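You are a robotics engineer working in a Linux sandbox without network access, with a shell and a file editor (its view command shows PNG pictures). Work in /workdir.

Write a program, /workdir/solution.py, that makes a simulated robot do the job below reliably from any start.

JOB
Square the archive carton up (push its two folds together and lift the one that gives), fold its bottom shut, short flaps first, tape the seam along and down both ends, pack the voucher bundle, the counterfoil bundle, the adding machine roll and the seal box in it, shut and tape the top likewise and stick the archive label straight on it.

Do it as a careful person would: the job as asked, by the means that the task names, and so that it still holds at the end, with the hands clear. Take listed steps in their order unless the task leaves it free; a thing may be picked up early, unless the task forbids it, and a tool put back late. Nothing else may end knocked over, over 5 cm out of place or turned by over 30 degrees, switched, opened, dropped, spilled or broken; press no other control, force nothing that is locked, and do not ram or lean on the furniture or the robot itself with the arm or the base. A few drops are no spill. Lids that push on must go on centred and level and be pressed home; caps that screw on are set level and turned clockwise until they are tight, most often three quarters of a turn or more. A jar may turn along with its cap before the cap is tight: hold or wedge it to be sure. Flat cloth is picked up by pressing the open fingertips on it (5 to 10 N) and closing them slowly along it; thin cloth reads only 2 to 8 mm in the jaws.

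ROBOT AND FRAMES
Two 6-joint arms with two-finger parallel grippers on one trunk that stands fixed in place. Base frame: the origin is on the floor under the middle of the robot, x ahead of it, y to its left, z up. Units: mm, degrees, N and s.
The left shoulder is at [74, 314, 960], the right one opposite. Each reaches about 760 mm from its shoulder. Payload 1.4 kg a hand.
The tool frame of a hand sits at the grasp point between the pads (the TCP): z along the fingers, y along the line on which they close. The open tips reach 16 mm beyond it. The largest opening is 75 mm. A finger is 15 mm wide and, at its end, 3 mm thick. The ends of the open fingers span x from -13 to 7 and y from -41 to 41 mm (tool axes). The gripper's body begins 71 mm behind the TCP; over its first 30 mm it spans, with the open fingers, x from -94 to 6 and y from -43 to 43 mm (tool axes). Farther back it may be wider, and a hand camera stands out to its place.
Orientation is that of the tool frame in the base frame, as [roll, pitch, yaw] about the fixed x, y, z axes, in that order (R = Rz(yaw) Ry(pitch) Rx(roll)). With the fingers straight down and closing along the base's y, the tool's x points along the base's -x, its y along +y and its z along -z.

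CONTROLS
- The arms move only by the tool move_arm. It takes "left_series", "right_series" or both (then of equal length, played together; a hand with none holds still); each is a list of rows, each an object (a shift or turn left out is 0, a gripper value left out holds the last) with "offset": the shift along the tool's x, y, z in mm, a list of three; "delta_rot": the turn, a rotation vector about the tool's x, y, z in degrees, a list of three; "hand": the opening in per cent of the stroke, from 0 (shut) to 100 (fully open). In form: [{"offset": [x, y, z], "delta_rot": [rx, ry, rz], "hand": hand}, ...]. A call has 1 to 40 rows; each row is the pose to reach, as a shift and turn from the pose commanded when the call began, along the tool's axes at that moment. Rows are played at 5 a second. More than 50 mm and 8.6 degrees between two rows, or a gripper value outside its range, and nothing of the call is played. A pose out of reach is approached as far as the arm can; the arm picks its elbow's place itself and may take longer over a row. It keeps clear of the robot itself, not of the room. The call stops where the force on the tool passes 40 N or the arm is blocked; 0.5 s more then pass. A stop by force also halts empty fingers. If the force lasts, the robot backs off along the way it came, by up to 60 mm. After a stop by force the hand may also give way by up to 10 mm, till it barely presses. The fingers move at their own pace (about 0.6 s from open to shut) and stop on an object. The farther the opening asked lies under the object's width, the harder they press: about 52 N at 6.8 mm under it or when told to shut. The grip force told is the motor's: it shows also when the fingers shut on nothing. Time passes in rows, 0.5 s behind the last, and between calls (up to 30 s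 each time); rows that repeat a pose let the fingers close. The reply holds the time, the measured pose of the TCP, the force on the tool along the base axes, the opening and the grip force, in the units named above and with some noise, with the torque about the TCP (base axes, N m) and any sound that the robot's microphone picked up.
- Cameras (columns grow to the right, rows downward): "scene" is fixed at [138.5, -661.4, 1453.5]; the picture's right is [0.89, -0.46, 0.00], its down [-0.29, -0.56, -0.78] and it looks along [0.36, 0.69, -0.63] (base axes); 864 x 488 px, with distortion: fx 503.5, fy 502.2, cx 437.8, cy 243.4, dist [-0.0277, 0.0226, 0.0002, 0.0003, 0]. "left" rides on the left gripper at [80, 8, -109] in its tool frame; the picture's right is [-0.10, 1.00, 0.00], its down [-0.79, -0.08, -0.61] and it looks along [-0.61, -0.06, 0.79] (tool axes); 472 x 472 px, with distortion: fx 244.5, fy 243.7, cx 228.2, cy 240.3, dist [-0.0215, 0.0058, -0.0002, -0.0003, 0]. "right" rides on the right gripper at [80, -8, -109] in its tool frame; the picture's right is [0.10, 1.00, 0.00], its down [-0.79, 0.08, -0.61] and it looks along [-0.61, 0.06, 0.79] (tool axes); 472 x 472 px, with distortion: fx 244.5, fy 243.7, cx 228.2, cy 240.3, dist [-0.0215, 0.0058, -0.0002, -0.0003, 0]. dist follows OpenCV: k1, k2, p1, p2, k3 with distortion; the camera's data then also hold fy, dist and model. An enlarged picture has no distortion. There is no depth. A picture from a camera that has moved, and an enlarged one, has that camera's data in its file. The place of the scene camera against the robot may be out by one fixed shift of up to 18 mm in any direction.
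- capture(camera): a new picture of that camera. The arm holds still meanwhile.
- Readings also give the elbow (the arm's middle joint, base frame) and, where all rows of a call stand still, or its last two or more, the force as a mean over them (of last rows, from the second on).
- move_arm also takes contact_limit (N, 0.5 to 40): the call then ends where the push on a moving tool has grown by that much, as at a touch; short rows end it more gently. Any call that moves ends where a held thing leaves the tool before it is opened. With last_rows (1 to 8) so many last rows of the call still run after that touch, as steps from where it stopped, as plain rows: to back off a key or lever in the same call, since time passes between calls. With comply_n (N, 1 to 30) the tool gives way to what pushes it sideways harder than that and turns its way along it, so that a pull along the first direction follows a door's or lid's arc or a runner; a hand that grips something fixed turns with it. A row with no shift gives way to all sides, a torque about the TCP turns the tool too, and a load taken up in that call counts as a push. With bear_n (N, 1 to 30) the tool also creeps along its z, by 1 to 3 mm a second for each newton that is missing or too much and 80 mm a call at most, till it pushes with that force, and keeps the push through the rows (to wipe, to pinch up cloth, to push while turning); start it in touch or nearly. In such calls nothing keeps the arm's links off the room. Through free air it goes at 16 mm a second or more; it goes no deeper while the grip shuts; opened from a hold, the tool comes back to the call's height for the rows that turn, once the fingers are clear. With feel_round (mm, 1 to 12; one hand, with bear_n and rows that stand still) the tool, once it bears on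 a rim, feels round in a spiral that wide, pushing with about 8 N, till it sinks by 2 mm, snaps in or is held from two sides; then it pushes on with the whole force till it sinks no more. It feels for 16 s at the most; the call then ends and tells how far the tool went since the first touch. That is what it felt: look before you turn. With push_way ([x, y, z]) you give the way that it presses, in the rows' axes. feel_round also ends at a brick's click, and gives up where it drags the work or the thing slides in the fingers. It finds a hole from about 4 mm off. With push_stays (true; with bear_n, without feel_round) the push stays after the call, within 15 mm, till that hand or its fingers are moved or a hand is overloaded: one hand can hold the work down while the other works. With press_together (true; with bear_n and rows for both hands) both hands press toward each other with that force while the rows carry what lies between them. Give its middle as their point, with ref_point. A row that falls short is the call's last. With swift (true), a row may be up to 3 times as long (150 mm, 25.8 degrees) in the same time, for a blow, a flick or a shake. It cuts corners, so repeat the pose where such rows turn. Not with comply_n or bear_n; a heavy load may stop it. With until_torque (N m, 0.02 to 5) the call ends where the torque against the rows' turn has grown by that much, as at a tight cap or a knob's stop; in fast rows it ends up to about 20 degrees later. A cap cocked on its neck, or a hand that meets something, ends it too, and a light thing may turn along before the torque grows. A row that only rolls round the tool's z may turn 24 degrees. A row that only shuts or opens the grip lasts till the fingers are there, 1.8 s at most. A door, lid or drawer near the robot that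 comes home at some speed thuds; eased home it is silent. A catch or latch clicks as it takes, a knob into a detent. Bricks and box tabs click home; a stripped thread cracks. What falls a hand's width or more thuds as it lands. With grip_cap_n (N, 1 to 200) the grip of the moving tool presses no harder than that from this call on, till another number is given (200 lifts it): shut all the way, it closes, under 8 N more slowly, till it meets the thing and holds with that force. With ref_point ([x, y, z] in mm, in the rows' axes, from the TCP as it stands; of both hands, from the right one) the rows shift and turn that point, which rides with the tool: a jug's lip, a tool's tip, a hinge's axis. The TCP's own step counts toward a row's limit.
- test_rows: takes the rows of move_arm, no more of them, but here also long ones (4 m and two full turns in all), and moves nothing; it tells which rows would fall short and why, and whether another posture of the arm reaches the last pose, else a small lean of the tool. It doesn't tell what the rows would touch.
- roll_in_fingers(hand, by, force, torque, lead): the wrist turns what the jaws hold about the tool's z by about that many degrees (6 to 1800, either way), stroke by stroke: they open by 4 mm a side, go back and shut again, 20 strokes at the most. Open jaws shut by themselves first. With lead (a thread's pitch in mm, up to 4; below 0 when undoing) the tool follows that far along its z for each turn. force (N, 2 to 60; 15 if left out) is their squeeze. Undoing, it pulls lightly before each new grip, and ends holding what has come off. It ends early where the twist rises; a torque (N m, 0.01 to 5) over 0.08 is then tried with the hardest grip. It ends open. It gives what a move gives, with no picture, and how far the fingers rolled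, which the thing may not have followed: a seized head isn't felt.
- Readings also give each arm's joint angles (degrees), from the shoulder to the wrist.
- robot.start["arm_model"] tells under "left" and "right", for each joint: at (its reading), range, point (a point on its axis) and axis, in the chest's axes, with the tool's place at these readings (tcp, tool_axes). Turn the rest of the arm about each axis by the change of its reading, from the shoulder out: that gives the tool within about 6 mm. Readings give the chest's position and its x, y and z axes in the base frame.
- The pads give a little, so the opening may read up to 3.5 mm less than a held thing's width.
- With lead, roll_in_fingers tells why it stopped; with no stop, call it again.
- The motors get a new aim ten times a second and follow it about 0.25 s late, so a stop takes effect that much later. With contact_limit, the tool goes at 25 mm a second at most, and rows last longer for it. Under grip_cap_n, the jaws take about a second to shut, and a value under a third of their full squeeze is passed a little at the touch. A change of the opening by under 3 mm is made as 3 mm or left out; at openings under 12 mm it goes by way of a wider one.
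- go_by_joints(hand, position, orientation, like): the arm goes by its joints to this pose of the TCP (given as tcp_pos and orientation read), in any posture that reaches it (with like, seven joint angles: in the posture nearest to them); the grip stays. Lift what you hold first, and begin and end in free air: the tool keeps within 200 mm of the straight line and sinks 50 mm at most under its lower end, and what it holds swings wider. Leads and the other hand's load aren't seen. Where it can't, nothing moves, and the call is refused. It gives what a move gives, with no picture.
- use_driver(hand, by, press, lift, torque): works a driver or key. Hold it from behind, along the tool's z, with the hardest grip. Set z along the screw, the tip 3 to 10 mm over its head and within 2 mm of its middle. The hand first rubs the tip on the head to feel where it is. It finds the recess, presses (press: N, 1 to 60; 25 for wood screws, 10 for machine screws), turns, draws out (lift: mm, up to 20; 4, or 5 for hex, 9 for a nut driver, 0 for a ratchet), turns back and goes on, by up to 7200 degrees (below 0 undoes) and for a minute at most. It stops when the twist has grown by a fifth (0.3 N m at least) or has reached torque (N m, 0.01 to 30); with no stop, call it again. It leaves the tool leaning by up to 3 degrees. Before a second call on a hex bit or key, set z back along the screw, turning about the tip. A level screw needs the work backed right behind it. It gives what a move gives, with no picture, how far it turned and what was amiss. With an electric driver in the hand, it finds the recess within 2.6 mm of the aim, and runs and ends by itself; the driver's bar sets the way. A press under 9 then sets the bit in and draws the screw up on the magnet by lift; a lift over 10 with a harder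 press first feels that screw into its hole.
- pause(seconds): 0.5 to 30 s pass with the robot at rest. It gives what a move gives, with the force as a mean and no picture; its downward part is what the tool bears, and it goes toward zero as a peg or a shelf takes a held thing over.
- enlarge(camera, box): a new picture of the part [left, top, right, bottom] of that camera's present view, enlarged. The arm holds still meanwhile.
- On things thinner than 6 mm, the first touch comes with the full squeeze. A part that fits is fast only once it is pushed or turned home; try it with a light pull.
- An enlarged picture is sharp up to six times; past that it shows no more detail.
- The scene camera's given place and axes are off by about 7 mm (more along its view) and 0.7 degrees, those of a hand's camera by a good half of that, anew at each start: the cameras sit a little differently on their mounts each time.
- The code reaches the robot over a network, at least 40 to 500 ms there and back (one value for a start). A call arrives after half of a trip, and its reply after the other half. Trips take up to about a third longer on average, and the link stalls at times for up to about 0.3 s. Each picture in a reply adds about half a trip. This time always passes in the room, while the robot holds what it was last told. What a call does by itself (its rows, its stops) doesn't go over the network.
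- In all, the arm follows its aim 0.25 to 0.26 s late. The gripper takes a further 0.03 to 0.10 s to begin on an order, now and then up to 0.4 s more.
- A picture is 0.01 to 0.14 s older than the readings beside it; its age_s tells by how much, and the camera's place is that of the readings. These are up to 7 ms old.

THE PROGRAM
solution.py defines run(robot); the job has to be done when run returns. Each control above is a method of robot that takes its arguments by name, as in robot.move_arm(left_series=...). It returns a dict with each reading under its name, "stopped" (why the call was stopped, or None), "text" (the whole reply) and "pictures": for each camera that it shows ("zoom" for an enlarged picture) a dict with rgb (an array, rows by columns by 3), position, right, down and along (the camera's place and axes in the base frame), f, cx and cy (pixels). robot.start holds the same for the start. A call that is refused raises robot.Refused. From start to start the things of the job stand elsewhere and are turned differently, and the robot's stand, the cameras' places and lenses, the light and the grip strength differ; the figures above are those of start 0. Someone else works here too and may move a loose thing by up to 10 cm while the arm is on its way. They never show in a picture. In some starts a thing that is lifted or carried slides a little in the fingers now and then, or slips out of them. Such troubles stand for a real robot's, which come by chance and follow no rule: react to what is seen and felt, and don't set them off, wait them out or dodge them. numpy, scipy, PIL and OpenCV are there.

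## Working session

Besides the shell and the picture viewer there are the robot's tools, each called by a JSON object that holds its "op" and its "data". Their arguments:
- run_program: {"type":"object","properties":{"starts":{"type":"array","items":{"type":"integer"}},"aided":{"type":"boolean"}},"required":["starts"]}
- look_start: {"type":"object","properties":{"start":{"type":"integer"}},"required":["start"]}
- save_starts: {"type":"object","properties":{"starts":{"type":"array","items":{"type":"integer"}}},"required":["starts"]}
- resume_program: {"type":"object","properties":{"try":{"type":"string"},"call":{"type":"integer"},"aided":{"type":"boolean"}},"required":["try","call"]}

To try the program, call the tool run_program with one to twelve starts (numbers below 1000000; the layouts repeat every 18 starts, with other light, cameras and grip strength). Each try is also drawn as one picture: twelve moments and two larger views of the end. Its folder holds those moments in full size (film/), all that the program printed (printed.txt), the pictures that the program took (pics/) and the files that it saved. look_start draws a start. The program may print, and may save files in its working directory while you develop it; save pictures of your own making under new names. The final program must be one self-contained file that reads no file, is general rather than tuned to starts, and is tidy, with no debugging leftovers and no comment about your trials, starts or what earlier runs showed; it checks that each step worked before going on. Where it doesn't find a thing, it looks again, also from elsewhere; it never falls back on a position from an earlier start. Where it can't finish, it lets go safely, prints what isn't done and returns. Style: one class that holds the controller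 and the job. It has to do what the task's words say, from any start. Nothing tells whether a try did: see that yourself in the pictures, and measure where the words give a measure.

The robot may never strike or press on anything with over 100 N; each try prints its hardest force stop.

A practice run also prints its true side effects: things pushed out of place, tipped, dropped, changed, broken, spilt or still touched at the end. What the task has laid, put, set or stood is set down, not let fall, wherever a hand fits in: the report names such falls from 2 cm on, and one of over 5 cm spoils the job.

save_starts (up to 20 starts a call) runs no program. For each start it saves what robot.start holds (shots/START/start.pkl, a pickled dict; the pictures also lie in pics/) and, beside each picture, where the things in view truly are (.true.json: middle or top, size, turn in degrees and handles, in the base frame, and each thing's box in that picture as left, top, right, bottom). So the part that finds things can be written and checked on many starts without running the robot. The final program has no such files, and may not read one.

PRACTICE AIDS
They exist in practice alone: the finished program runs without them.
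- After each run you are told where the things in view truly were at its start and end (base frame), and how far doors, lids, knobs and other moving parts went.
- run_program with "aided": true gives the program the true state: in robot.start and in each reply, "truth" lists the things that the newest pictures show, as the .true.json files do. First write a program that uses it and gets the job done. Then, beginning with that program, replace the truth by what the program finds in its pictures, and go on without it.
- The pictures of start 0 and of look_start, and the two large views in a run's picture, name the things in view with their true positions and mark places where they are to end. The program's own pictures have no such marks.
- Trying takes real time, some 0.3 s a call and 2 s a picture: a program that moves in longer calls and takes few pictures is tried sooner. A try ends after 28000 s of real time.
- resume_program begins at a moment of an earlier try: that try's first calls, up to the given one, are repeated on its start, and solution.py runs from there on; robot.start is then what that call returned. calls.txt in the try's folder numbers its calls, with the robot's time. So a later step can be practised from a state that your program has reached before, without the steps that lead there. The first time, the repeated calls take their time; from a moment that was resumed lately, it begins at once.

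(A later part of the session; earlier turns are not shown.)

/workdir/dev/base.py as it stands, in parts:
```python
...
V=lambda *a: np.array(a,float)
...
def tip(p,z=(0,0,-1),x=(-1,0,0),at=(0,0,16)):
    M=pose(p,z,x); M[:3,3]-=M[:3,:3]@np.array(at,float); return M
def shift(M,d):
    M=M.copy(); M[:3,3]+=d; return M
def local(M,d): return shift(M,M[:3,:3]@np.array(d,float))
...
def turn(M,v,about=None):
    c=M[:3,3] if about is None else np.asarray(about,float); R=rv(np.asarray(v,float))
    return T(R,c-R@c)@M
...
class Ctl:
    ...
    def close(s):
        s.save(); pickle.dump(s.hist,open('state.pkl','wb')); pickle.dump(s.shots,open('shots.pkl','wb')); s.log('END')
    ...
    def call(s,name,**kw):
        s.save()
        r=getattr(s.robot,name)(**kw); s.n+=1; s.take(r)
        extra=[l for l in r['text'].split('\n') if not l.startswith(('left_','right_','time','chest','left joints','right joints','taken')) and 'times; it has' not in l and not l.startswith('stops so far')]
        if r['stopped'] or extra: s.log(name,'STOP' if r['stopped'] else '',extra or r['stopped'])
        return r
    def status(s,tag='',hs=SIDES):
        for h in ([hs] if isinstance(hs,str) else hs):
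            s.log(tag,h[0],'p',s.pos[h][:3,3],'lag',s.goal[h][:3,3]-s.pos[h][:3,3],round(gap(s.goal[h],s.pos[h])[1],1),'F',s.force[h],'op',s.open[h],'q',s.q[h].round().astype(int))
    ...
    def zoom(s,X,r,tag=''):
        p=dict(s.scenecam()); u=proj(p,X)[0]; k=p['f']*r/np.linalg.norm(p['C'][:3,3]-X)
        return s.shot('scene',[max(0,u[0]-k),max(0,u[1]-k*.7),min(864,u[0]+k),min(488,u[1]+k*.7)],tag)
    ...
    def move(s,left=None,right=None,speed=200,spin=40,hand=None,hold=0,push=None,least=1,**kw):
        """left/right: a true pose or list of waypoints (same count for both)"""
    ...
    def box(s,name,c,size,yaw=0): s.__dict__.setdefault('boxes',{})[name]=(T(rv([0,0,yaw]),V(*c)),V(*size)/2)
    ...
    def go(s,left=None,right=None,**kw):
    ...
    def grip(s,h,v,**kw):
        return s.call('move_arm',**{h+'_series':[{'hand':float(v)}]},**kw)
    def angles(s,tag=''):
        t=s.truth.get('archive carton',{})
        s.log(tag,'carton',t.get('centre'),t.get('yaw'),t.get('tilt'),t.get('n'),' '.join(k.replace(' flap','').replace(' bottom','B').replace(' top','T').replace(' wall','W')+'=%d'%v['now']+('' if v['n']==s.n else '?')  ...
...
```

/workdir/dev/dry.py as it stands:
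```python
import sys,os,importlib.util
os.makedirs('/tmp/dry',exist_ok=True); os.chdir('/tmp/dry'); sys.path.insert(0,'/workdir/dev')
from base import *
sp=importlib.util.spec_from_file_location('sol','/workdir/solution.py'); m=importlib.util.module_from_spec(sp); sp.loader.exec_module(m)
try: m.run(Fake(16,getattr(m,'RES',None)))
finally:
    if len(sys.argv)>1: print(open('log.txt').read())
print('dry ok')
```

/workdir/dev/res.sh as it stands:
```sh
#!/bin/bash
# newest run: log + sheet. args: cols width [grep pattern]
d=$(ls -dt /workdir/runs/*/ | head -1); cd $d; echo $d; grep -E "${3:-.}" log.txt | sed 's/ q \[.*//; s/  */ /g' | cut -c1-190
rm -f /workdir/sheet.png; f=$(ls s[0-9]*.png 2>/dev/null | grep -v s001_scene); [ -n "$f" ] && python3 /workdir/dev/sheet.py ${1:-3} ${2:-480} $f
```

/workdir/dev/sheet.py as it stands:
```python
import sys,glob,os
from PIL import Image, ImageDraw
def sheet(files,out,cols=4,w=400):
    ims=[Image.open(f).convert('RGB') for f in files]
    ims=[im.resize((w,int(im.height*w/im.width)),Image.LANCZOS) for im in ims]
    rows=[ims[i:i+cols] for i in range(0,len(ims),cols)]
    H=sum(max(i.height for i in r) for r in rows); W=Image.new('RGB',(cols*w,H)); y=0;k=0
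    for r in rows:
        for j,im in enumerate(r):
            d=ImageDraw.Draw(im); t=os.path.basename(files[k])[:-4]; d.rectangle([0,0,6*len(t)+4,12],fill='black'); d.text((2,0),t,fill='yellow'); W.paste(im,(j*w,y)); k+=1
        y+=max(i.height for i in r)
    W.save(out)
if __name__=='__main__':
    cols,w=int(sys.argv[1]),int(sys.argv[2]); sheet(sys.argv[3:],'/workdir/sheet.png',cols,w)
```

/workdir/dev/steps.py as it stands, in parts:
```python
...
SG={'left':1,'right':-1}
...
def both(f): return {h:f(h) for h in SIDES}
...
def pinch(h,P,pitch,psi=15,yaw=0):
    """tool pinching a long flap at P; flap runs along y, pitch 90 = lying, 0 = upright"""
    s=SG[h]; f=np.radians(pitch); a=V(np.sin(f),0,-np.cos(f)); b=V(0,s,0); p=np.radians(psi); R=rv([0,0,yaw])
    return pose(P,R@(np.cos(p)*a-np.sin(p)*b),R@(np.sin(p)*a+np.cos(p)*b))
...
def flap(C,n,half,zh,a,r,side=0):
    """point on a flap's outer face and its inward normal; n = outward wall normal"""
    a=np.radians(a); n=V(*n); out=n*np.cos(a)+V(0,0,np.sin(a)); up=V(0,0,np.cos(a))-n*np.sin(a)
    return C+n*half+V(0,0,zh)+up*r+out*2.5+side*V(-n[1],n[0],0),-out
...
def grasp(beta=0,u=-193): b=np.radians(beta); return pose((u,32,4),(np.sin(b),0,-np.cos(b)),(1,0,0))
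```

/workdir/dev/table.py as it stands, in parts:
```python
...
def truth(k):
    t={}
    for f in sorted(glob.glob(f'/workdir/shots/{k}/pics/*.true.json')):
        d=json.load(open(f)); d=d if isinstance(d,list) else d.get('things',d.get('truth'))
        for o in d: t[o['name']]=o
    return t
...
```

{"op": "resume_program", "data": {"try": "032_start16", "call": 35, "aided": true}}

```text
start 16: the program ran to its end; ended at 100 s after 11 calls; force stops 0; side effects: archive carton back bottom is still touched; archive carton front bottom is still touched; picture: runs/037_start16/film.png
truly, at the start (base frame, mm): archive carton middle [480.0, -10.0, 752.0], turned -90.0 degrees; voucher bundle middle [394.0, 282.0, 776.0], turned -99.0 degrees; archive carton inside top [440.0, -10.0, 828.0], turned -90.0 degrees; counterfoil bundle middle [590.0, 251.0, 774.0], turned -99.0 degrees; adding machine roll middle [499.0, 310.0, 781.0], turned -99.0 degrees; seal box middle [485.0, 223.0, 777.0], turned -99.0 degrees; archive label middle [413.0, -400.0, 837.0], turned -90.0 degrees; label feeder middle [439.0, -400.0, 799.0], turned -90.0 degrees; tape board middle [495.0, -470.0, 764.0], turned -90.0 degrees; red tape gun middle [559.0, -472.0, 791.0], turned -90.0 degrees; archive carton right bottom flap middle [400.0, -195.0, 754.0], turned to -0.0 degrees (shut 90.0, open 0.0); archive carton back bottom flap middle [396.0, -160.0, 761.0], turned to 0.0 degrees (shut 90.0, open 0.0); goods board middle [495.0, 266.0, 764.0], turned -99.0 degrees; archive carton back wall middle [480.0, -160.0, 761.0], turned to 178.0 degrees (shut 90.0, open 0.0)
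truly, at the end (base frame, mm): archive carton middle [351.0, -16.0, 871.0], turned -103.0 degrees; voucher bundle middle [394.0, 282.0, 776.0], turned -99.0 degrees; archive carton inside top [426.0, -33.0, 911.0], turned -103.0 degrees; counterfoil bundle middle [590.0, 251.0, 774.0], turned -99.0 degrees; adding machine roll middle [499.0, 310.0, 781.0], turned -99.0 degrees; seal box middle [485.0, 223.0, 777.0], turned -99.0 degrees; archive label middle [413.0, -400.0, 837.0], turned -90.0 degrees; archive carton front bottom flap middle [354.0, -17.0, 955.0], turned to 3.9 degrees (shut 90.0, open 0.0); archive carton back bottom flap middle [498.0, -49.0, 955.0], turned to 4.1 degrees (shut 90.0, open 0.0); archive carton left bottom flap middle [444.0, 47.0, 937.0], turned to 52.3 degrees (shut 90.0, open 0.0); archive carton back wall middle [501.0, -49.0, 871.0], turned to 90.0 degrees (shut 90.0, open 0.0); archive carton right bottom flap middle [408.0, -114.0, 938.0], turned to 49.2 degrees (shut 90.0, open 0.0); archive carton left wall middle [451.0, 76.0, 871.0], turned to 90.0 degrees (shut 90.0, open 0.0); archive carton right wall middle [402.0, -142.0, 871.0], turned to 90.0 degrees (shut 90.0, open 0.0); archive carton front top flap middle [353.0, -16.0, 788.0], turned to 2.3 degrees (shut 90.0, open 0.0); archive carton back top flap middle [501.0, -50.0, 788.0], turned to -0.3 degrees (shut 90.0, open 0.0)
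truly, parts that move: archive carton right bottom flap turns from 90 (shut) to 0 (open) degrees: -0 at the start, -0 to 97.2 on the way, 49.2 at the end; archive carton back bottom flap turns from 90 (shut) to 0 (open) degrees: 0 at the start, -3.4 to 4.1 on the way, 4.1 at the end; archive carton back wall turns from 90 (shut) to 0 (open) degrees: 178 at the start, 90 to 178 on the way, 90 at the end; archive carton left bottom flap turns from 90 (shut) to 0 (open) degrees: -0 at the start, -0 to 103.2 on the way, 52.3 at the end; archive carton front bottom flap turns from 90 (shut) to 0 (open) degrees: 0.1 at the start, -3.4 to 4 on the way, 3.9 at the end; archive carton left wall turns from 90 (shut) to 0 (open) degrees: 84.9 at the start, 84.9 to 90 on the way, 90 at the end; archive carton right wall turns from 90 (shut) to 0 (open) degrees: 84.9 at the start, 84.9 to 90 on the way, 90 at the end; archive carton left top flap turns from 90 (shut) to 0 (open) degrees: -0 at the start, -0 to -0 on the way, -0 at the end
```

```bash
cd /workdir; dev/res.sh 1 700
```

```text
/workdir/runs/037_start16/
[36 t=76] carton [344.0, -21.0, 871.0] -88.0 90 36 backB=-1 backT=0? backW=92 frontB=-1 frontT=0? leftB=103 leftT=0 leftW=87 rightB=97 rightT=0 rightW=87
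[37 t=78] free carton [344.0, -21.0, 871.0] -88.0 90 37 backB=-1 backT=0? backW=92 frontB=-1 frontT=0? leftB=52 leftT=0 leftW=87 rightB=49 rightT=0 rightW=87
[41 t=89] 20 l p [343.7 -10.2 978.6] lag [ 8.7 -2.8 -0.6] 1.2 F [-8.9 2.8 2.7] op 0.0
[41 t=89] 20 r p [509.5 -37.2 985.7] lag [-23.6 7.2 -5.8] 5.7 F [ 4.8 -2.4 1.5] op 0.0
[41 t=89] carton [349.0, -19.0, 871.0] -94.0 90 41 backB=4 backT=1 backW=90 frontB=3 frontT=0 leftB=52 leftT=0? leftW=90 rightB=49 rightT=0? rightW=90
[42 t=90] 45 l p [354.5 -11.6 976.9] lag [ 18.2 -1.4 -10.6] 3.0 F [-15.1 8.4 12.9] op 0.0
[42 t=90] 45 r p [517.5 -46.5 985.4] lag [-53.9 16.4 -17.2] 13.3 F [13.6 -2.4 5.3] op 0.0
[42 t=90] carton [360.0, -21.0, 871.0] -97.0 90 42 backB=4 backT=3 backW=90 frontB=4 frontT=-4 leftB=52 leftT=0? leftW=90 rightB=49 rightT=0? rightW=90
[43 t=92] move_arm STOP ['stopped in row 3 (right hand): the arm was blocked (hand on something outside); the commanded pose is now the measured one']
[43 t=92] 70 l p [356.1 -20.5 966. ] lag [0. 0. 0.] 0.0 F [ 0.3 -0.2 0.9] op 0.0
[43 t=92] 70 r p [537.2 -50.1 991.5] lag [0. 0. 0.] 0.0 F [-0.9 0.6 0.4] op 0.0
[43 t=92] carton [372.0, -26.0, 871.0] -97.0 90 43 backB=1 backT=0 backW=90 frontB=1 frontT=0 leftB=52 leftT=0? leftW=90 rightB=49 rightT=0? rightW=90
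[44 t=96] move_arm STOP ['stopped in row 13 (right hand): the arm was blocked (hand on something outside); the commanded pose is now the measured one']
[44 t=96] 88 l p [370.9 -26.2 965.8] lag [0. 0. 0.] 0.0 F [-1.7 0.5 0.7] op 0.0
[44 t=96] 88 r p [547.2 -50.7 992.5] lag [0. 0. 0.] 0.0 F [-1.4 -1.3 0.6] op 0.0
[44 t=96] carton [384.0, -30.0, 871.0] -98.0 90 44 backB=1 backT=1 backW=90 frontB=1 frontT=0 leftB=52 leftT=0? leftW=89 rightB=49 rightT=0? rightW=89
[46 t=100] free carton [351.0, -16.0, 871.0] -103.0 90 46 backB=4 backT=0 backW=90 frontB=3 frontT=2 leftB=52 leftT=0? leftW=90 rightB=49 rightT=0? rightW=90
[46 t=100] END
```

View /workdir/sheet.png

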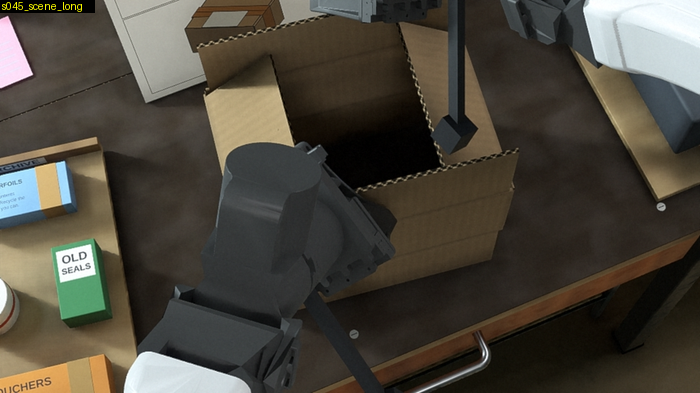

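```bash
cd /workdir
cat > solution.py <<'E'
import sys
sys.path.insert(0,'/workdir/dev')
from steps import *
RES=('034_start16',45)
def run(robot):
    c=Ctl(robot,RES)
    try:
        C=V(421,-21,0)
        c.move(**both(lambda h:shift(c.goal[h],(0,SG[h]*80,60))))
        c.box('carton',C+V(0,0,871),(156,230,243)); N={'left':-1,'right':1}
        r=lambda a:np.interp(a,[0,70],[62,52])
        def L(h,a):
            p=flap(C,(N[h],0,0),77,917,a,r(a))[0]; k=max(0,1-a/35)
            return tip(p+V(-2*k,-9*k,0),(.55,-.5,-.67),(-1,0,0),(0,0,14)) if h=='left' else tip(p+V(5*k,12*k,0),(.27,.64,-.72),(-1,0,0),(6,0,14))
        F=lambda h,a:flap(C,(N[h],0,0),77,917,a,54)[1]*(.13+.004*min(a,45))/r(a)*1000
        c.go(**both(lambda h:shift(L(h,0),(N[h]*18,0,30))),hand={'left':0,'right':0})
        del c.boxes['carton']
        c.move(**both(lambda h:[shift(L(h,0),(N[h]*18,0,0)),L(h,0)]),speed=80)
        last=0
        for a in (20,45,70,90):
            c.move(**both(lambda h:[L(h,x) for x in np.linspace(last,a,4)[1:]]),speed=50,push=both(lambda h:F(h,a)*(1.3 if a==90 else 1))); last=a; c.status(a); c.angles()
        c.call('pause',seconds=3)
        c.move(**both(lambda h:[L(h,x) for x in (70,45,25)]+[shift(L(h,25),(0,SG[h]*50,50))]),speed=100,push=False); c.angles('free')
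        c.zoom(C+V(0,0,900),230,'free')
        C=V(*c.truth['archive carton']['centre'][:2],0)+V(77,0,0); l=np.radians(45)
        P=lambda z,y=40:tip(C+V(0,y,z),(0,-np.sin(l),-np.cos(l)),(0,1,0),(4,0,14))
        c.move(right=shift(c.goal['right'],(0,-120,0)))
        c.go(left=P(990),hand={'left':85})
        c.move(left=P(950),speed=60,push={'left':(0,0,-4)}); c.status('straddle','left'); c.angles()
        c.move(left=P(920),speed=40,push={'left':(0,0,-16)}); c.status('straddle','left'); c.angles()
        c.box('carton',C+V(0,0,835),(156,230,170))
        G0=T(np.array([[0,1,0],[-1,0,0],[0,0,1.]]),V(510,-613,791)); g=G0@grasp()
        c.go(right=shift(g,(0,0,70)),hand={'right':55}); c.move(right=g,speed=80); c.grip('right',0); c.status('gun','right'); c.angles()
        c.zoom(C+V(0,0,900),230,'held')
    finally: c.close()
E
sed -i "s/C=V(\*c.truth\['archive carton'\]\['centre'\]\[:2\],0)+V(77,0,0)/C=V(*c.truth['archive carton']['centre'][:2],0)+V(77,0,0)/" solution.py; python3 dev/dry.py v 2>&1| grep -E "NEAR|dry|Error"
```

```text
dry ok
```

{"op": "resume_program", "data": {"try": "034_start16", "call": 45, "aided": true}}

```text
start 16: the program ran to its end; ended at 206 s after 18 calls; force stops 0; side effects: tape gun is still touched; archive carton left bottom is still touched; picture: runs/038_start16/film.png
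truly, at the start (base frame, mm): archive carton middle [480.0, -10.0, 752.0], turned -90.0 degrees; voucher bundle middle [394.0, 282.0, 776.0], turned -99.0 degrees; archive carton inside top [440.0, -10.0, 828.0], turned -90.0 degrees; counterfoil bundle middle [590.0, 251.0, 774.0], turned -99.0 degrees; adding machine roll middle [499.0, 310.0, 781.0], turned -99.0 degrees; seal box middle [485.0, 223.0, 777.0], turned -99.0 degrees; archive label middle [413.0, -400.0, 837.0], turned -90.0 degrees; label feeder middle [439.0, -400.0, 799.0], turned -90.0 degrees; tape board middle [495.0, -470.0, 764.0], turned -90.0 degrees; red tape gun middle [559.0, -472.0, 791.0], turned -90.0 degrees; archive carton right bottom flap middle [400.0, -195.0, 754.0], turned to -0.0 degrees (shut 90.0, open 0.0); archive carton back bottom flap middle [396.0, -160.0, 761.0], turned to 0.0 degrees (shut 90.0, open 0.0); goods board middle [495.0, 266.0, 764.0], turned -99.0 degrees; archive carton back wall middle [480.0, -160.0, 761.0], turned to 178.0 degrees (shut 90.0, open 0.0)
truly, at the end (base frame, mm): archive carton middle [407.0, 11.0, 871.0], turned -85.0 degrees; voucher bundle middle [394.0, 282.0, 776.0], turned -99.0 degrees; archive carton inside top [483.0, 19.0, 911.0], turned -85.0 degrees; counterfoil bundle middle [590.0, 251.0, 774.0], turned -99.0 degrees; adding machine roll middle [499.0, 310.0, 781.0], turned -99.0 degrees; seal box middle [485.0, 223.0, 777.0], turned -99.0 degrees; archive label middle [413.0, -400.0, 837.0], turned -90.0 degrees; archive carton left bottom flap middle [475.0, 100.0, 886.0], turned to 135.4 degrees (shut 90.0, open 0.0); archive carton left wall middle [473.0, 127.0, 871.0], turned to 87.4 degrees (shut 90.0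, open 0.0); tape board middle [495.0, -470.0, 764.0], turned -90.0 degrees; red tape gun middle [558.0, -471.0, 791.0], turned -89.0 degrees; label feeder middle [439.0, -400.0, 799.0], turned -90.0 degrees; archive carton left top flap middle [473.0, 127.0, 792.0], turned to -0.0 degrees (shut 90.0, open 0.0); archive carton front top flap middle [408.0, 12.0, 788.0], turned to 1.3 degrees (shut 90.0, open 0.0); archive carton front bottom flap middle [408.0, 12.0, 955.0], turned to 1.2 degrees (shut 90.0, open 0.0); archive carton back wall middle [560.0, 19.0, 871.0], turned to 92.6 degrees (shut 90.0, open 0.0)
truly, parts that move: archive carton right bottom flap turns from 90 (shut) to 0 (open) degrees: -0 at the start, -0 to 89.8 on the way, 89.5 at the end; archive carton back bottom flap turns from 90 (shut) to 0 (open) degrees: 0 at the start, -1.5 to 66.5 on the way, 27.3 at the end; archive carton back wall turns from 90 (shut) to 0 (open) degrees: 178 at the start, 92 to 178 on the way, 92.6 at the end; archive carton left bottom flap turns from 90 (shut) to 0 (open) degrees: 91.8 at the start, 91.6 to 135.4 on the way, 135.4 at the end; archive carton left wall turns from 90 (shut) to 0 (open) degrees: 87.5 at the start, 87.4 to 88 on the way, 87.4 at the end; archive carton front bottom flap turns from 90 (shut) to 0 (open) degrees: -1.5 at the start, -1.5 to 14.9 on the way, 1.2 at the end; archive carton right wall turns from 90 (shut) to 0 (open) degrees: 87.5 at the start, 87.4 to 88 on the way, 87.8 at the end; archive carton left top flap turns from 90 (shut) to 0 (open) degrees: -0 at the start, -0 to -0 on the way, -0 at the end
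```

```bash
cd /workdir; dev/res.sh 2 600
```

```text
/workdir/runs/038_start16/
[49 t=175] 20 l p [345. -17.1 978.3] lag [ 8.3 -0.8 4.5] 1.9 F [-6.6 1.8 -0.4] op 0.0
[49 t=175] 20 r p [490.2 -25.2 986.9] lag [-6. -0.7 -2.2] 1.7 F [1.4 0.1 0.7] op 0.0
[49 t=175] carton [344.0, -20.0, 871.0] -90.0 90 49 backB=15 backT=1 backW=92 frontB=11 frontT=0 leftB=91 leftT=0 leftW=87 rightB=89 rightT=0 rightW=87
[50 t=177] 45 l p [355.9 -11.7 958. ] lag [17.9 -2.3 9.5] 4.0 F [-9.1 0.5 3.5] op 0.0
[50 t=177] 45 r p [473.1 -28.8 972.2] lag [-10.6 -2.2 -2.8] 2.8 F [7. 1.3 3.7] op 0.0
[50 t=177] carton [356.0, -19.0, 871.0] -92.0 90 50 backB=42 backT=6 backW=92 frontB=14 frontT=-1 leftB=91 leftT=0 leftW=87 rightB=89 rightT=0 rightW=87
[51 t=178] 70 l p [379.2 -10.6 940.3] lag [ 5.2 -3.4 6.2] 1.9 F [0.1 0.3 1.9] op 0.0
[51 t=178] 70 r p [448.6 -34.9 936.8] lag [ 3.4 3.9 11.6] 2.0 F [1.3 0.3 1.4] op 0.0
[51 t=178] carton [400.0, -12.0, 871.0] -102.0 90 51 backB=52 backT=3 backW=92 frontB=3 frontT=-1 leftB=91 leftT=0 leftW=88 rightB=89 rightT=0 rightW=88
[52 t=180] 90 l p [361.7 12.6 881.7] lag [ 26.7 -26.6 47.2] 11.1 F [ 0. -0.1 -0.3] op 0.0
[52 t=180] 90 r p [438.9 -38. 913.3] lag [ 9.1 6.9 17.5] 4.1 F [0.6 1.1 5.5] op 0.0
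[52 t=180] carton [413.0, -12.0, 871.0] -104.0 90 52 backB=66 backT=8 backW=92 frontB=2 frontT=-1 leftB=91 leftT=0 leftW=87 rightB=89 rightT=0 rightW=87
[54 t=186] free carton [408.0, -11.0, 871.0] -104.0 90 54 backB=36 backT=4 backW=92 frontB=2 frontT=0 leftB=91 leftT=0 leftW=87 rightB=89 rightT=0 rightW=87
[58 t=194] straddle l p [483.1 40.4 953.2] lag [ 1.9 -4.3 9.5] 2.1 F [-0.6 -0.4 2.8] op 63.6
[58 t=194] carton [401.0, -9.0, 871.0] -104.0 88 58 backB=35 backT=4? backW=92 frontB=-1 frontT=0 leftB=91 leftT=0 leftW=87 rightB=89 rightT=0? rightW=87
[59 t=196] straddle l p [461.9 57.8 882.7] lag [ 23.1 -21.7 50. ] 10.6 F [-1. 0.6 1.1] op 63.6
[59 t=196] carton [409.0, 7.0, 871.0] -86.0 90 59 backB=25 backT=3 backW=92 frontB=1 frontT=1 leftB=127 leftT=0 leftW=87 rightB=89 rightT=0? rightW=87?
[62 t=205] gun r p [ 542.8 -419.8 797.7] lag [-0.8 -0.2 -2.7] 0.2 F [-1.4 -0.1 0.3] op 21.8
[62 t=205] carton [407.0, 11.0, 871.0] -85.0 90 62 backB=25? backT=3? backW=92 frontB=1 frontT=1 leftB=135 leftT=0 leftW=87 rightB=89? rightT=0? rightW=87?
[63 t=205] END
```

View /workdir/sheet.png

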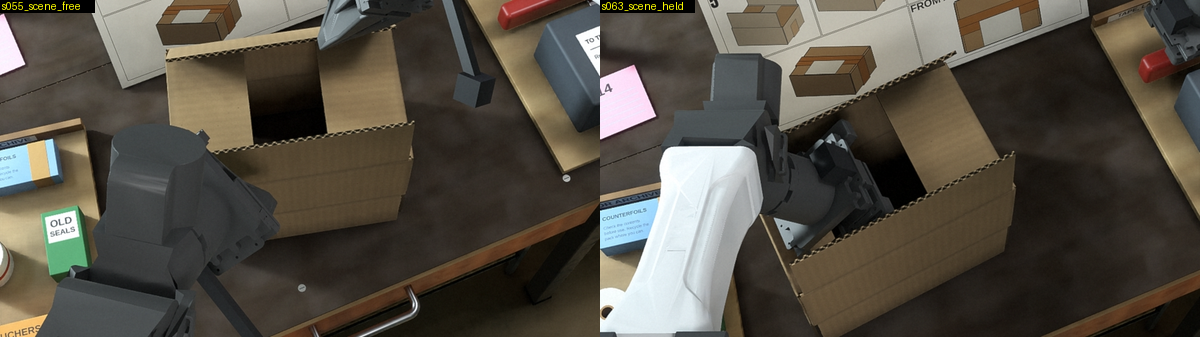

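```bash
cd /workdir
cat > solution.py <<'E'
import sys
sys.path.insert(0,'/workdir/dev')
from steps import *
RES=('034_start16',45)
def run(robot):
    c=Ctl(robot,RES)
    try:
        C=V(421,-21,0)
        c.move(**both(lambda h:shift(c.goal[h],(0,SG[h]*80,60))))
        c.box('carton',C+V(0,0,871),(156,230,243))
        H=C+V(75.5,0,917)
        P=lambda a,dz=0:shift(turn(pinch('left',H+V(0,70,56),0,48),(0,-a,0),H),(0,0,dz))
        def R(x,z,y=-25,p=.35): return tip(C+V(-77+x,y,917+z),(p,.5,-.8),(-1,0,0),(0,0,14))
        c.go(left=local(P(0),(0,0,-60)),right=R(-40,70),hand={'left':55,'right':0})
        del c.boxes['carton']
        c.move(left=P(0),right=R(-30,52),speed=80); c.grip('left',0)
        c.move(left=P(0),push={'left':(0,0,-8)},least=3); c.status('pinch'); c.angles()
        for x,z,F in ((5,52,(2.5,0,-2)),(32,46,(3.5,0,-3)),(50,22,(2.5,0,-5)),(52,3,(0,0,-13))):
            c.move(right=R(x,z),speed=50,push={'right':F}); c.status((x,z),'right'); c.angles()
        c.move(left=[P(a) for a in (15,30,45,58,68)],speed=60,push={'left':(-3,0,-5)}); c.status('folded'); c.angles()
        c.zoom(C+V(0,0,900),230,'pinched')
        c.move(left=[P(55),P(42)],push={'left':(0,0,0)},hand={'left':25}); c.move(left=local(P(42),(0,0,-70)),hand={'left':100}); c.angles('free')
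        l=np.radians(45)
        S=lambda x,z,y=45:tip(C+V(x,y,z),(0,-np.sin(l),-np.cos(l)),(0,1,0),(4,0,14))
        c.move(left=[shift(c.goal['left'],(0,0,20)),S(20,1005)])
        c.move(left=S(14,965),speed=60,push={'left':(0,0,-2)}); c.status('straddle','left'); c.angles()
        c.move(left=S(4,940),speed=60,push={'left':(-2,0,-6)}); c.status('straddle','left'); c.angles()
        c.move(left=S(0,920),speed=40,push={'left':(0,0,-14)},hand={'left':85}); c.status('straddle','left'); c.angles()
        c.move(left=S(0,920),right=shift(c.goal['right'],(-10,-50,50)),push={'left':(0,0,-20),'right':(0,0,0)}); c.status('alone','left'); c.angles()
        c.box('carton',C+V(0,0,835),(156,230,170))
        G0=T(np.array([[0,1,0],[-1,0,0],[0,0,1.]]),V(510,-613,791)); g=G0@grasp()
        c.go(right=shift(g,(0,0,70)),hand={'right':55}); c.move(right=g,speed=80); c.grip('right',0); c.status('gun','right'); c.angles()
        c.zoom(C+V(0,0,900),230,'held')
    finally: c.close()
E
python3 dev/dry.py v 2>&1| grep -E "NEAR|dry|Error"
```

```text
dry ok
```

{"op": "resume_program", "data": {"try": "034_start16", "call": 45, "aided": true}}

```text
start 16: the program crashed; ended at 196 s after 18 calls; force stops 0; side effects: archive carton front bottom is still touched; archive carton back bottom is still touched; picture: runs/039_start16/film.png
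truly, at the start (base frame, mm): archive carton middle [480.0, -10.0, 752.0], turned -90.0 degrees; voucher bundle middle [394.0, 282.0, 776.0], turned -99.0 degrees; archive carton inside top [440.0, -10.0, 828.0], turned -90.0 degrees; counterfoil bundle middle [590.0, 251.0, 774.0], turned -99.0 degrees; adding machine roll middle [499.0, 310.0, 781.0], turned -99.0 degrees; seal box middle [485.0, 223.0, 777.0], turned -99.0 degrees; archive label middle [413.0, -400.0, 837.0], turned -90.0 degrees; label feeder middle [439.0, -400.0, 799.0], turned -90.0 degrees; tape board middle [495.0, -470.0, 764.0], turned -90.0 degrees; red tape gun middle [559.0, -472.0, 791.0], turned -90.0 degrees; archive carton right bottom flap middle [400.0, -195.0, 754.0], turned to -0.0 degrees (shut 90.0, open 0.0); archive carton back bottom flap middle [396.0, -160.0, 761.0], turned to 0.0 degrees (shut 90.0, open 0.0); goods board middle [495.0, 266.0, 764.0], turned -99.0 degrees; archive carton back wall middle [480.0, -160.0, 761.0], turned to 178.0 degrees (shut 90.0, open 0.0)
truly, at the end (base frame, mm): archive carton middle [443.0, -14.0, 852.0], turned -66.0 degrees; voucher bundle middle [394.0, 282.0, 776.0], turned -99.0 degrees; archive carton inside top [488.0, 6.0, 923.0], turned -66.0 degrees; counterfoil bundle middle [590.0, 251.0, 774.0], turned -99.0 degrees; adding machine roll middle [499.0, 310.0, 781.0], turned -99.0 degrees; seal box middle [485.0, 223.0, 777.0], turned -99.0 degrees; archive label middle [413.0, -400.0, 837.0], turned -90.0 degrees; archive carton left bottom flap middle [459.0, 70.0, 921.0], turned to 94.0 degrees (shut 90.0, open 0.0); archive carton front bottom flap middle [412.0, -28.0, 928.0], turned to 7.6 degrees (shut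 90.0, open 0.0); archive carton left wall middle [461.0, 113.0, 887.0], turned to 87.4 degrees (shut 90.0, open 0.0); archive carton back bottom flap middle [520.0, 13.0, 946.0], turned to 90.3 degrees (shut 90.0, open 0.0); archive carton right bottom flap middle [520.0, -64.0, 925.0], turned to 91.0 degrees (shut 90.0, open 0.0); archive carton back wall middle [570.0, 35.0, 923.0], turned to 92.6 degrees (shut 90.0, open 0.0); archive carton front top flap middle [441.0, -15.0, 781.0], turned to -64.9 degrees (shut 90.0, open 0.0); archive carton left top flap middle [496.0, 127.0, 817.0], turned to 0.9 degrees (shut 90.0, open 0.0); archive carton right wall middle [552.0, -92.0, 888.0], turned to 87.4 degrees (shut 90.0, open 0.0)
truly, parts that move: archive carton right bottom flap turns from 90 (shut) to 0 (open) degrees: -0 at the start, -0 to 91 on the way, 91 at the end; archive carton back bottom flap turns from 90 (shut) to 0 (open) degrees: 0 at the start, -1.5 to 90.3 on the way, 90.3 at the end; archive carton back wall turns from 90 (shut) to 0 (open) degrees: 178 at the start, 88.4 to 178 on the way, 92.6 at the end; archive carton left bottom flap turns from 90 (shut) to 0 (open) degrees: 91.8 at the start, 91.5 to 94 on the way, 94 at the end; archive carton left wall turns from 90 (shut) to 0 (open) degrees: 87.5 at the start, 87.3 to 91.6 on the way, 87.4 at the end; archive carton front bottom flap turns from 90 (shut) to 0 (open) degrees: -1.5 at the start, -1.5 to 43.1 on the way, 7.6 at the end; archive carton right wall turns from 90 (shut) to 0 (open) degrees: 87.5 at the start, 87.3 to 91.6 on the way, 87.4 at the end; archive carton left top flap turns from 90 (shut) to 0 (open) degrees: -0 at the start, -3.6 to 0.9 on the way, 0.9 at the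 end
Traceback (most recent call last):
  File "solution.py", line 29, in run
    c.move(left=S(0,920),right=shift(c.goal['right'],(-10,-50,50)),push={'left':(0,0,-20),'right':(0,0,0)}); c.status('alone','left'); c.angles()
    ~~~~~~^^^^^^^^^^^^^^^^^^^^^^^^^^^^^^^^^^^^^^^^^^^^^^^^^^^^^^^^^^^^^^^^^^^^^^^^^^^^^^^^^^^^^^^^^^^^^^^^^
  File "/workdir/dev/base.py", line 115, in move
    r=s.call('move_arm',**arg,**kw)
  File "/workdir/dev/base.py", line 56, in call
    r=getattr(s.robot,name)(**kw); s.n+=1; s.take(r)
Refused: row 1 steps farther than a row can; nothing moved
```

```bash
cd /workdir; dev/res.sh 2 600
```

```text
/workdir/runs/039_start16/
[50 t=176] pinch l p [496.6 50.8 973.4] lag [-0.1 -1.8 -0.4] 0.5 F [ 1.9 -0.1 10.3] op 2.7
[50 t=176] pinch r p [308.9 -52.5 981.8] lag [ 0.2 -0.5 -1.7] 0.2 F [ 0.4 -0.1 0.9] op 0.0
[50 t=176] carton [340.0, -17.0, 871.0] -90.0 90 50 backB=1 backT=1 backW=92 frontB=-1 frontT=0 leftB=91 leftT=0 leftW=88 rightB=89 rightT=0 rightW=88
[51 t=178] (5, 52) r p [345.1 -54.2 978.4] lag [-1. 1.2 1.7] 0.9 F [-2.8 -1.1 0.3] op 0.0
[51 t=178] carton [348.0, -16.0, 875.0] -89.0 91 51 backB=4 backT=4 backW=92 frontB=9 frontT=0 leftB=91 leftT=0 leftW=87 rightB=89 rightT=0 rightW=87
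[52 t=179] (32, 46) r p [370.3 -55.2 973.8] lag [0.8 2.2 0.3] 0.5 F [-3.9 -1.8 3.3] op 0.0
[52 t=179] carton [357.0, -18.0, 875.0] -89.0 92 52 backB=6 backT=9 backW=92 frontB=20 frontT=0 leftB=91 leftT=0 leftW=87 rightB=89 rightT=0 rightW=87
[53 t=181] (50, 22) r p [370.7 -53.3 949.1] lag [18.4 0.4 1. ] 3.5 F [-6.1 -0.7 6.7] op 0.0
[53 t=181] carton [362.0, -18.0, 871.0] -88.0 91 53 backB=6 backT=14 backW=92 frontB=29 frontT=0 leftB=91 leftT=0 leftW=87 rightB=89 rightT=0 rightW=87
[54 t=182] (52, 3) r p [366.2 -54.1 935.9] lag [25. 1.2 -4.8] 4.7 F [-6.3 -4.6 19.7] op 0.0
[54 t=182] carton [363.0, -18.0, 871.0] -88.0 91 54 backB=6 backT=15 backW=92 frontB=34 frontT=0 leftB=91 leftT=0 leftW=87 rightB=89 rightT=0 rightW=87
[55 t=185] folded l p [454.3 46.2 978.9] lag [ -9.7 2.8 -41. ] 7.5 F [-3.3 1.6 17.3] op 3.4
[55 t=185] folded r p [371.1 -65. 913.1] lag [20. 12. 18.1] 6.0 F [-5.2 0.2 10.3] op 0.0
[55 t=185] carton [409.0, -24.0, 849.0] -80.0 60 55 backB=42 backT=2 backW=92 frontB=43 frontT=-69 leftB=91 leftT=-3 leftW=87 rightB=89 rightT=1 rightW=87
[58 t=188] free carton [415.0, -27.0, 850.0] -77.0 61 58 backB=20 backT=2? backW=88 frontB=42 frontT=-67 leftB=91 leftT=-1 leftW=91 rightB=89 rightT=1? rightW=91
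[60 t=193] straddle l p [454.9 27.1 994.9] lag [-19.9 4. -17.2] 5.8 F [ 2.3 -0.4 5.7] op 75.1
[60 t=193] carton [416.0, -26.0, 852.0] -76.0 63 60 backB=31 backT=2? backW=90 frontB=40 frontT=-64 leftB=91 leftT=-1 leftW=90 rightB=89 rightT=1? rightW=90
[61 t=194] straddle l p [447.6 22.4 973.4] lag [-22.6 8.7 -20.7] 7.6 F [ 2.4 1.3 10.9] op 74.8
[61 t=194] carton [417.0, -26.0, 853.0] -76.0 63 61 backB=60 backT=2? backW=91 frontB=39 frontT=-62 leftB=91 leftT=-1 leftW=88 rightB=89 rightT=1? rightW=88
[62 t=196] straddle l p [431. 34.3 924.8] lag [-10. -3.3 7.9] 2.4 F [ 1.1 -0.5 10.4] op 63.2
[62 t=196] carton [443.0, -14.0, 852.0] -66.0 62 62 backB=90 backT=2? backW=92 frontB=7 frontT=-64 leftB=94 leftT=0 leftW=87 rightB=91 rightT=1? rightW=87
[62 t=196] END
```

View /workdir/sheet.png

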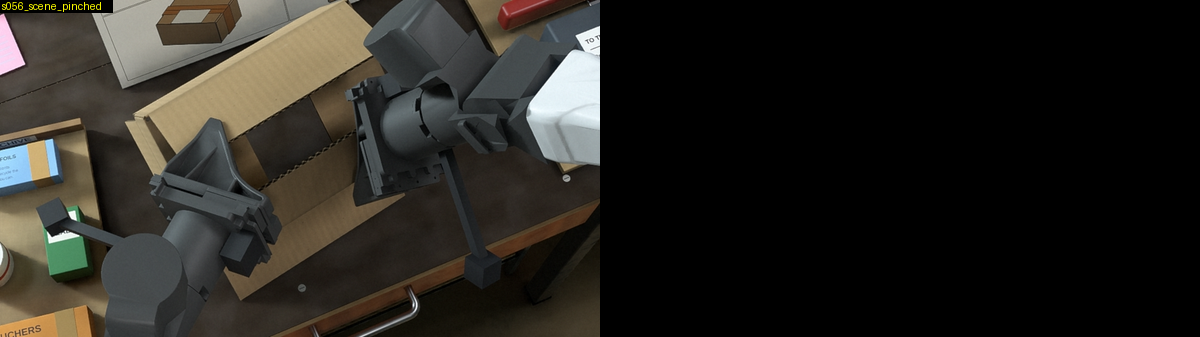

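```bash
cd /workdir
cat > solution.py <<'E'
import sys
sys.path.insert(0,'/workdir/dev')
from steps import *
RES=('034_start16',45)
def run(robot):
    c=Ctl(robot,RES)
    try:
        C=V(421,-21,0)
        c.move(**both(lambda h:shift(c.goal[h],(0,SG[h]*110,60))))
        c.box('carton',C+V(0,0,871),(156,230,243))
        def T0(a,n):
            b=np.radians(min(a,62)); p=V(76*np.sin(b)-27,76*np.cos(b)-13); p=p+(V(52,2)-p)*max(0,a-62)/28
            return C+V(n*(76-p[0]),0,917+p[1])
        def F(a,n): return V(-n*np.interp(a,[60,90],[1.7,0]),0,-np.interp(a,[60,90],[4,9]))
        L=lambda a:tip(T0(a,-1)+V(0,25,0),(0,-.62,-.79),(-1,0,0),(0,0,14))
        def R(a):
            M=pinch('right',V(0,0,0),np.interp(a,[55,90],[50,32]),38); return tip(T0(a,1)+V(0,-35,0),M[:3,2],M[:3,0],(0,0,14))
        for h,f,n in (('left',L,-1),('right',R,1)):
            c.go(**{h:shift(f(0),(0,0,40))},hand={h:0}); c.boxes.pop('carton',0); last=0
            c.move(**{h:f(0)},speed=60); c.status(0,h); c.angles()
            for a in (20,45,62,90):
                c.move(**{h:[f(x) for x in np.linspace(last,a,3)[1:]]},speed=50,push={h:F(a,n)}); last=a; c.status(a,h); c.angles()
            c.call('pause',seconds=3)
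            c.move(**{h:[f(62),shift(f(45),(0,SG[h]*10,30)),shift(f(45),(0,SG[h]*150,70))]},speed=120,push=False); c.angles('free')
        c.zoom(C+V(0,0,900),230,'free')
    finally: c.close()
E
python3 dev/dry.py v 2>&1| grep -E "NEAR|dry|Error"
```

```text
dry ok
```

{"op": "resume_program", "data": {"try": "034_start16", "call": 45, "aided": true}}

```text
start 16: the program ran to its end; ended at 207 s after 18 calls; force stops 0; side effects: none; picture: runs/040_start16/film.png
truly, at the start (base frame, mm): archive carton middle [480.0, -10.0, 752.0], turned -90.0 degrees; voucher bundle middle [394.0, 282.0, 776.0], turned -99.0 degrees; archive carton inside top [440.0, -10.0, 828.0], turned -90.0 degrees; counterfoil bundle middle [590.0, 251.0, 774.0], turned -99.0 degrees; adding machine roll middle [499.0, 310.0, 781.0], turned -99.0 degrees; seal box middle [485.0, 223.0, 777.0], turned -99.0 degrees; archive label middle [413.0, -400.0, 837.0], turned -90.0 degrees; label feeder middle [439.0, -400.0, 799.0], turned -90.0 degrees; tape board middle [495.0, -470.0, 764.0], turned -90.0 degrees; red tape gun middle [559.0, -472.0, 791.0], turned -90.0 degrees; archive carton right bottom flap middle [400.0, -195.0, 754.0], turned to -0.0 degrees (shut 90.0, open 0.0); archive carton back bottom flap middle [396.0, -160.0, 761.0], turned to 0.0 degrees (shut 90.0, open 0.0); goods board middle [495.0, 266.0, 764.0], turned -99.0 degrees; archive carton back wall middle [480.0, -160.0, 761.0], turned to 178.0 degrees (shut 90.0, open 0.0)
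truly, at the end (base frame, mm): archive carton middle [376.0, -46.0, 871.0], turned -97.0 degrees; voucher bundle middle [394.0, 282.0, 776.0], turned -99.0 degrees; archive carton inside top [452.0, -56.0, 911.0], turned -97.0 degrees; counterfoil bundle middle [590.0, 251.0, 774.0], turned -99.0 degrees; adding machine roll middle [499.0, 310.0, 781.0], turned -99.0 degrees; seal box middle [485.0, 223.0, 777.0], turned -99.0 degrees; archive label middle [413.0, -400.0, 837.0], turned -90.0 degrees; archive carton right bottom flap middle [444.0, -132.0, 913.0], turned to 89.9 degrees (shut 90.0, open 0.0); archive carton right wall middle [438.0, -170.0, 871.0], turned to 87.4 degrees (shut 90.0, open 0.0); archive carton back bottom flap middle [529.0, -72.0, 955.0], turned to -1.3 degrees (shut 90.0, open 0.0); archive carton front bottom flap middle [391.0, -48.0, 952.0], turned to 23.2 degrees (shut 90.0, open 0.0); archive carton left bottom flap middle [460.0, 14.0, 912.0], turned to 91.4 degrees (shut 90.0, open 0.0); archive carton left wall middle [466.0, 52.0, 871.0], turned to 87.4 degrees (shut 90.0, open 0.0); archive carton back wall middle [528.0, -72.0, 871.0], turned to 92.6 degrees (shut 90.0, open 0.0); archive carton right top flap middle [438.0, -170.0, 792.0], turned to -0.0 degrees (shut 90.0, open 0.0); archive carton left top flap middle [466.0, 52.0, 792.0], turned to -0.0 degrees (shut 90.0, open 0.0)
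truly, parts that move: archive carton right bottom flap turns from 90 (shut) to 0 (open) degrees: -0 at the start, -0 to 139.5 on the way, 89.9 at the end; archive carton back bottom flap turns from 90 (shut) to 0 (open) degrees: 0 at the start, -1.5 to 0 on the way, -1.3 at the end; archive carton back wall turns from 90 (shut) to 0 (open) degrees: 178 at the start, 88.1 to 178 on the way, 92.6 at the end; archive carton left bottom flap turns from 90 (shut) to 0 (open) degrees: 91.8 at the start, 91.4 to 91.8 on the way, 91.4 at the end; archive carton left wall turns from 90 (shut) to 0 (open) degrees: 87.5 at the start, 87.4 to 91.9 on the way, 87.4 at the end; archive carton front bottom flap turns from 90 (shut) to 0 (open) degrees: -1.5 at the start, -1.5 to 55.6 on the way, 23.2 at the end; archive carton right wall turns from 90 (shut) to 0 (open) degrees: 87.5 at the start, 87.4 to 91.9 on the way, 87.4 at the end; archive carton left top flap turns from 90 (shut) to 0 (open) degrees: -0 at the start, -0 to -0 on the way, -0 at the end
```

```bash
cd /workdir; dev/res.sh 1 600
```

```text
/workdir/runs/040_start16/
[48 t=174] 0 l p [318.1 12.4 993.8] lag [-0.1 0.3 -2.8] 0.4 F [ 0.8 -1. 1.5] op 0.0
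[48 t=174] carton [344.0, -21.0, 871.0] -88.0 90 48 backB=-1 backT=1 backW=92 frontB=-1 frontT=0 leftB=91 leftT=0 leftW=87 rightB=89 rightT=0 rightW=87
[49 t=175] 20 l p [344.7 12.2 990.9] lag [-0.7 0.5 -4.5] 1.3 F [-4.7 1. 3.9] op 0.0
[49 t=175] carton [357.0, -24.0, 871.0] -90.0 90 49 backB=-1 backT=2 backW=91 frontB=6 frontT=-1 leftB=91 leftT=0 leftW=89 rightB=89 rightT=0 rightW=89
[50 t=177] 45 l p [373.2 7.3 987.8] lag [ -1.4 5.3 -19.1] 3.6 F [-3.5 1.4 8.5] op 0.0
[50 t=177] carton [375.0, -28.0, 871.0] -92.0 90 50 backB=-1 backT=5 backW=88 frontB=13 frontT=-2 leftB=91 leftT=0 leftW=91 rightB=89 rightT=0 rightW=91
[51 t=179] 62 l p [398.9 5.3 972.2] lag [-13.8 7.4 -21.5] 6.0 F [-0.6 -0.3 7.9] op 0.0
[51 t=179] carton [371.0, -28.0, 871.0] -92.0 90 51 backB=-1 backT=3 backW=88 frontB=38 frontT=0 leftB=91 leftT=0 leftW=91 rightB=89 rightT=0 rightW=91
[52 t=180] 90 l p [395.9 12.5 937.3] lag [ 1.1 0.1 -7.3] 1.8 F [-3.3 2.4 11.2] op 0.0
[52 t=180] carton [389.0, -26.0, 871.0] -91.0 90 52 backB=-1 backT=2 backW=91 frontB=55 frontT=0 leftB=91 leftT=0 leftW=88 rightB=89 rightT=0 rightW=88
[54 t=187] free carton [389.0, -19.0, 871.0] -90.0 90 54 backB=-1 backT=2? backW=92 frontB=29 frontT=1 leftB=91 leftT=0 leftW=87 rightB=89 rightT=0 rightW=87
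[56 t=192] 0 r p [515.5 -64.8 989.9] lag [ 0.1 0.2 -2.8] 0.4 F [ 0.3 -1.3 0.8] op 0.0
[56 t=192] carton [389.0, -19.0, 871.0] -90.0 90 56 backB=-1 backT=1 backW=92 frontB=29 frontT=1 leftB=91 leftT=0 leftW=87 rightB=89 rightT=0 rightW=87
[57 t=194] 20 r p [480.7 -66.3 965.4] lag [ 8.9 1.7 17.1] 4.0 F [ 1.7 -0.9 4.5] op 0.0
[57 t=194] carton [375.0, -19.0, 871.0] -90.0 84 57 backB=-1 backT=1 backW=92 frontB=34 frontT=2 leftB=91 leftT=0 leftW=87 rightB=89 rightT=0 rightW=87
[58 t=196] 45 r p [448. -66.8 941.7] lag [13.8 2.2 23.1] 5.2 F [0. 0.1 1.3] op 0.0
[58 t=196] carton [346.0, -20.0, 864.0] -90.0 72 58 backB=-1 backT=1 backW=92 frontB=31 frontT=4 leftB=91 leftT=0 leftW=87 rightB=99 rightT=0 rightW=87
[59 t=197] 62 r p [434.8 -66.2 927.8] lag [14.1 1.6 19.5] 4.5 F [-0.6 0.6 1. ] op 0.0
[59 t=197] carton [336.0, -20.0, 860.0] -90.0 67 59 backB=-1 backT=1 backW=92 frontB=31 frontT=4 leftB=91 leftT=0 leftW=87 rightB=109 rightT=0 rightW=87
[60 t=199] 90 r p [412.3 -79.6 887.2] lag [26.9 14.9 41.2] 9.6 F [-1.2 0.1 0.7] op 0.0
[60 t=199] carton [318.0, -20.0, 849.0] -90.0 57 60 backB=-1 backT=1 backW=92 frontB=29 frontT=4 leftB=91 leftT=0 leftW=87 rightB=139 rightT=0 rightW=87
[62 t=206] free carton [376.0, -46.0, 871.0] -97.0 90 62 backB=-1 backT=1 backW=92 frontB=23 frontT=4? leftB=91 leftT=0 leftW=87 rightB=89 rightT=0 rightW=87
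[63 t=206] END
```

View /workdir/sheet.png

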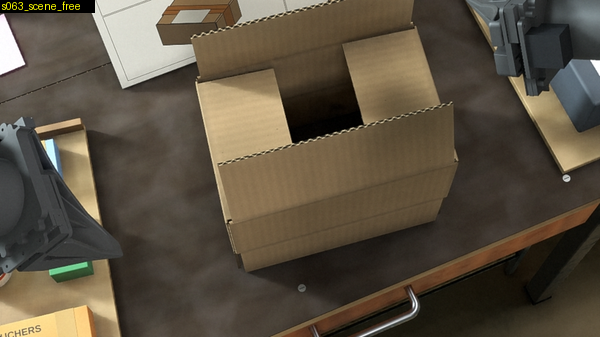

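```bash
cd /workdir
cat > solution.py <<'E'
import sys
sys.path.insert(0,'/workdir/dev')
from steps import *
RES=('034_start16',45)
def run(robot):
    c=Ctl(robot,RES)
    try:
        C=V(421,-21,0); N={'left':-1,'right':1}
        c.move(**both(lambda h:shift(c.goal[h],(0,SG[h]*80,60))))
        c.box('carton',C+V(0,0,871),(156,230,243))
        def L(h,a):
            b=np.radians(min(a,50)); k=max(0,a-50)/40; p=V(76*np.sin(b),76*np.cos(b))-(V(26,15) if h=='left' else V(22,18)); p=p+(V(52,2)-p)*k
            P=C+V(N[h]*(76-p[0]),-SG[h]*14*(1-k),917+p[1]); M=pinch('right',V(0,0,0),35,50)
            return tip(P,(0,-.766,-.643),(-1,0,0),(0,0,14)) if h=='left' else tip(P,M[:3,2],M[:3,0],(0,0,14))
        F=lambda h,a:V(-N[h]*np.interp(a,[0,20,50,90],[2,3,3,0]),0,-np.interp(a,[0,20,50,90],[2,3.5,4,8]))
        c.go(**both(lambda h:shift(L(h,0),(N[h]*10,0,22))),hand={'left':0,'right':0})
        del c.boxes['carton']
        c.move(**both(lambda h:L(h,0)),speed=60,push=both(lambda h:F(h,0))); c.status(0); c.angles()
        last=0
        for a in (15,32,50,70,90):
            c.move(**both(lambda h:[L(h,x) for x in np.linspace(last,a,3)[1:]]),speed=50,push=both(lambda h:F(h,a))); last=a; c.status(a); c.angles()
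        c.call('pause',seconds=3)
        c.move(**both(lambda h:[L(h,x) for x in (70,50,35)]+[shift(L(h,35),(0,SG[h]*60,40))]),speed=100,push=False); c.angles('free')
        c.zoom(C+V(0,0,900),230,'free')
    finally: c.close()
E
python3 dev/dry.py v 2>&1| grep -E "NEAR|dry|Error"
```

```text
[49 t=9] NEAR hands 1
[50 t=11] NEAR hands 1
[51 t=13] NEAR hands 5
[54 t=16] NEAR hands 3
dry ok
```

```bash
cd /workdir; sed -i 's/-SG\[h\]\*14\*(1-k)/SG[h]*(2-11*(1-k))/' solution.py; python3 dev/dry.py v 2>&1| grep -E "NEAR|dry|Error"
```

```text
dry ok
```

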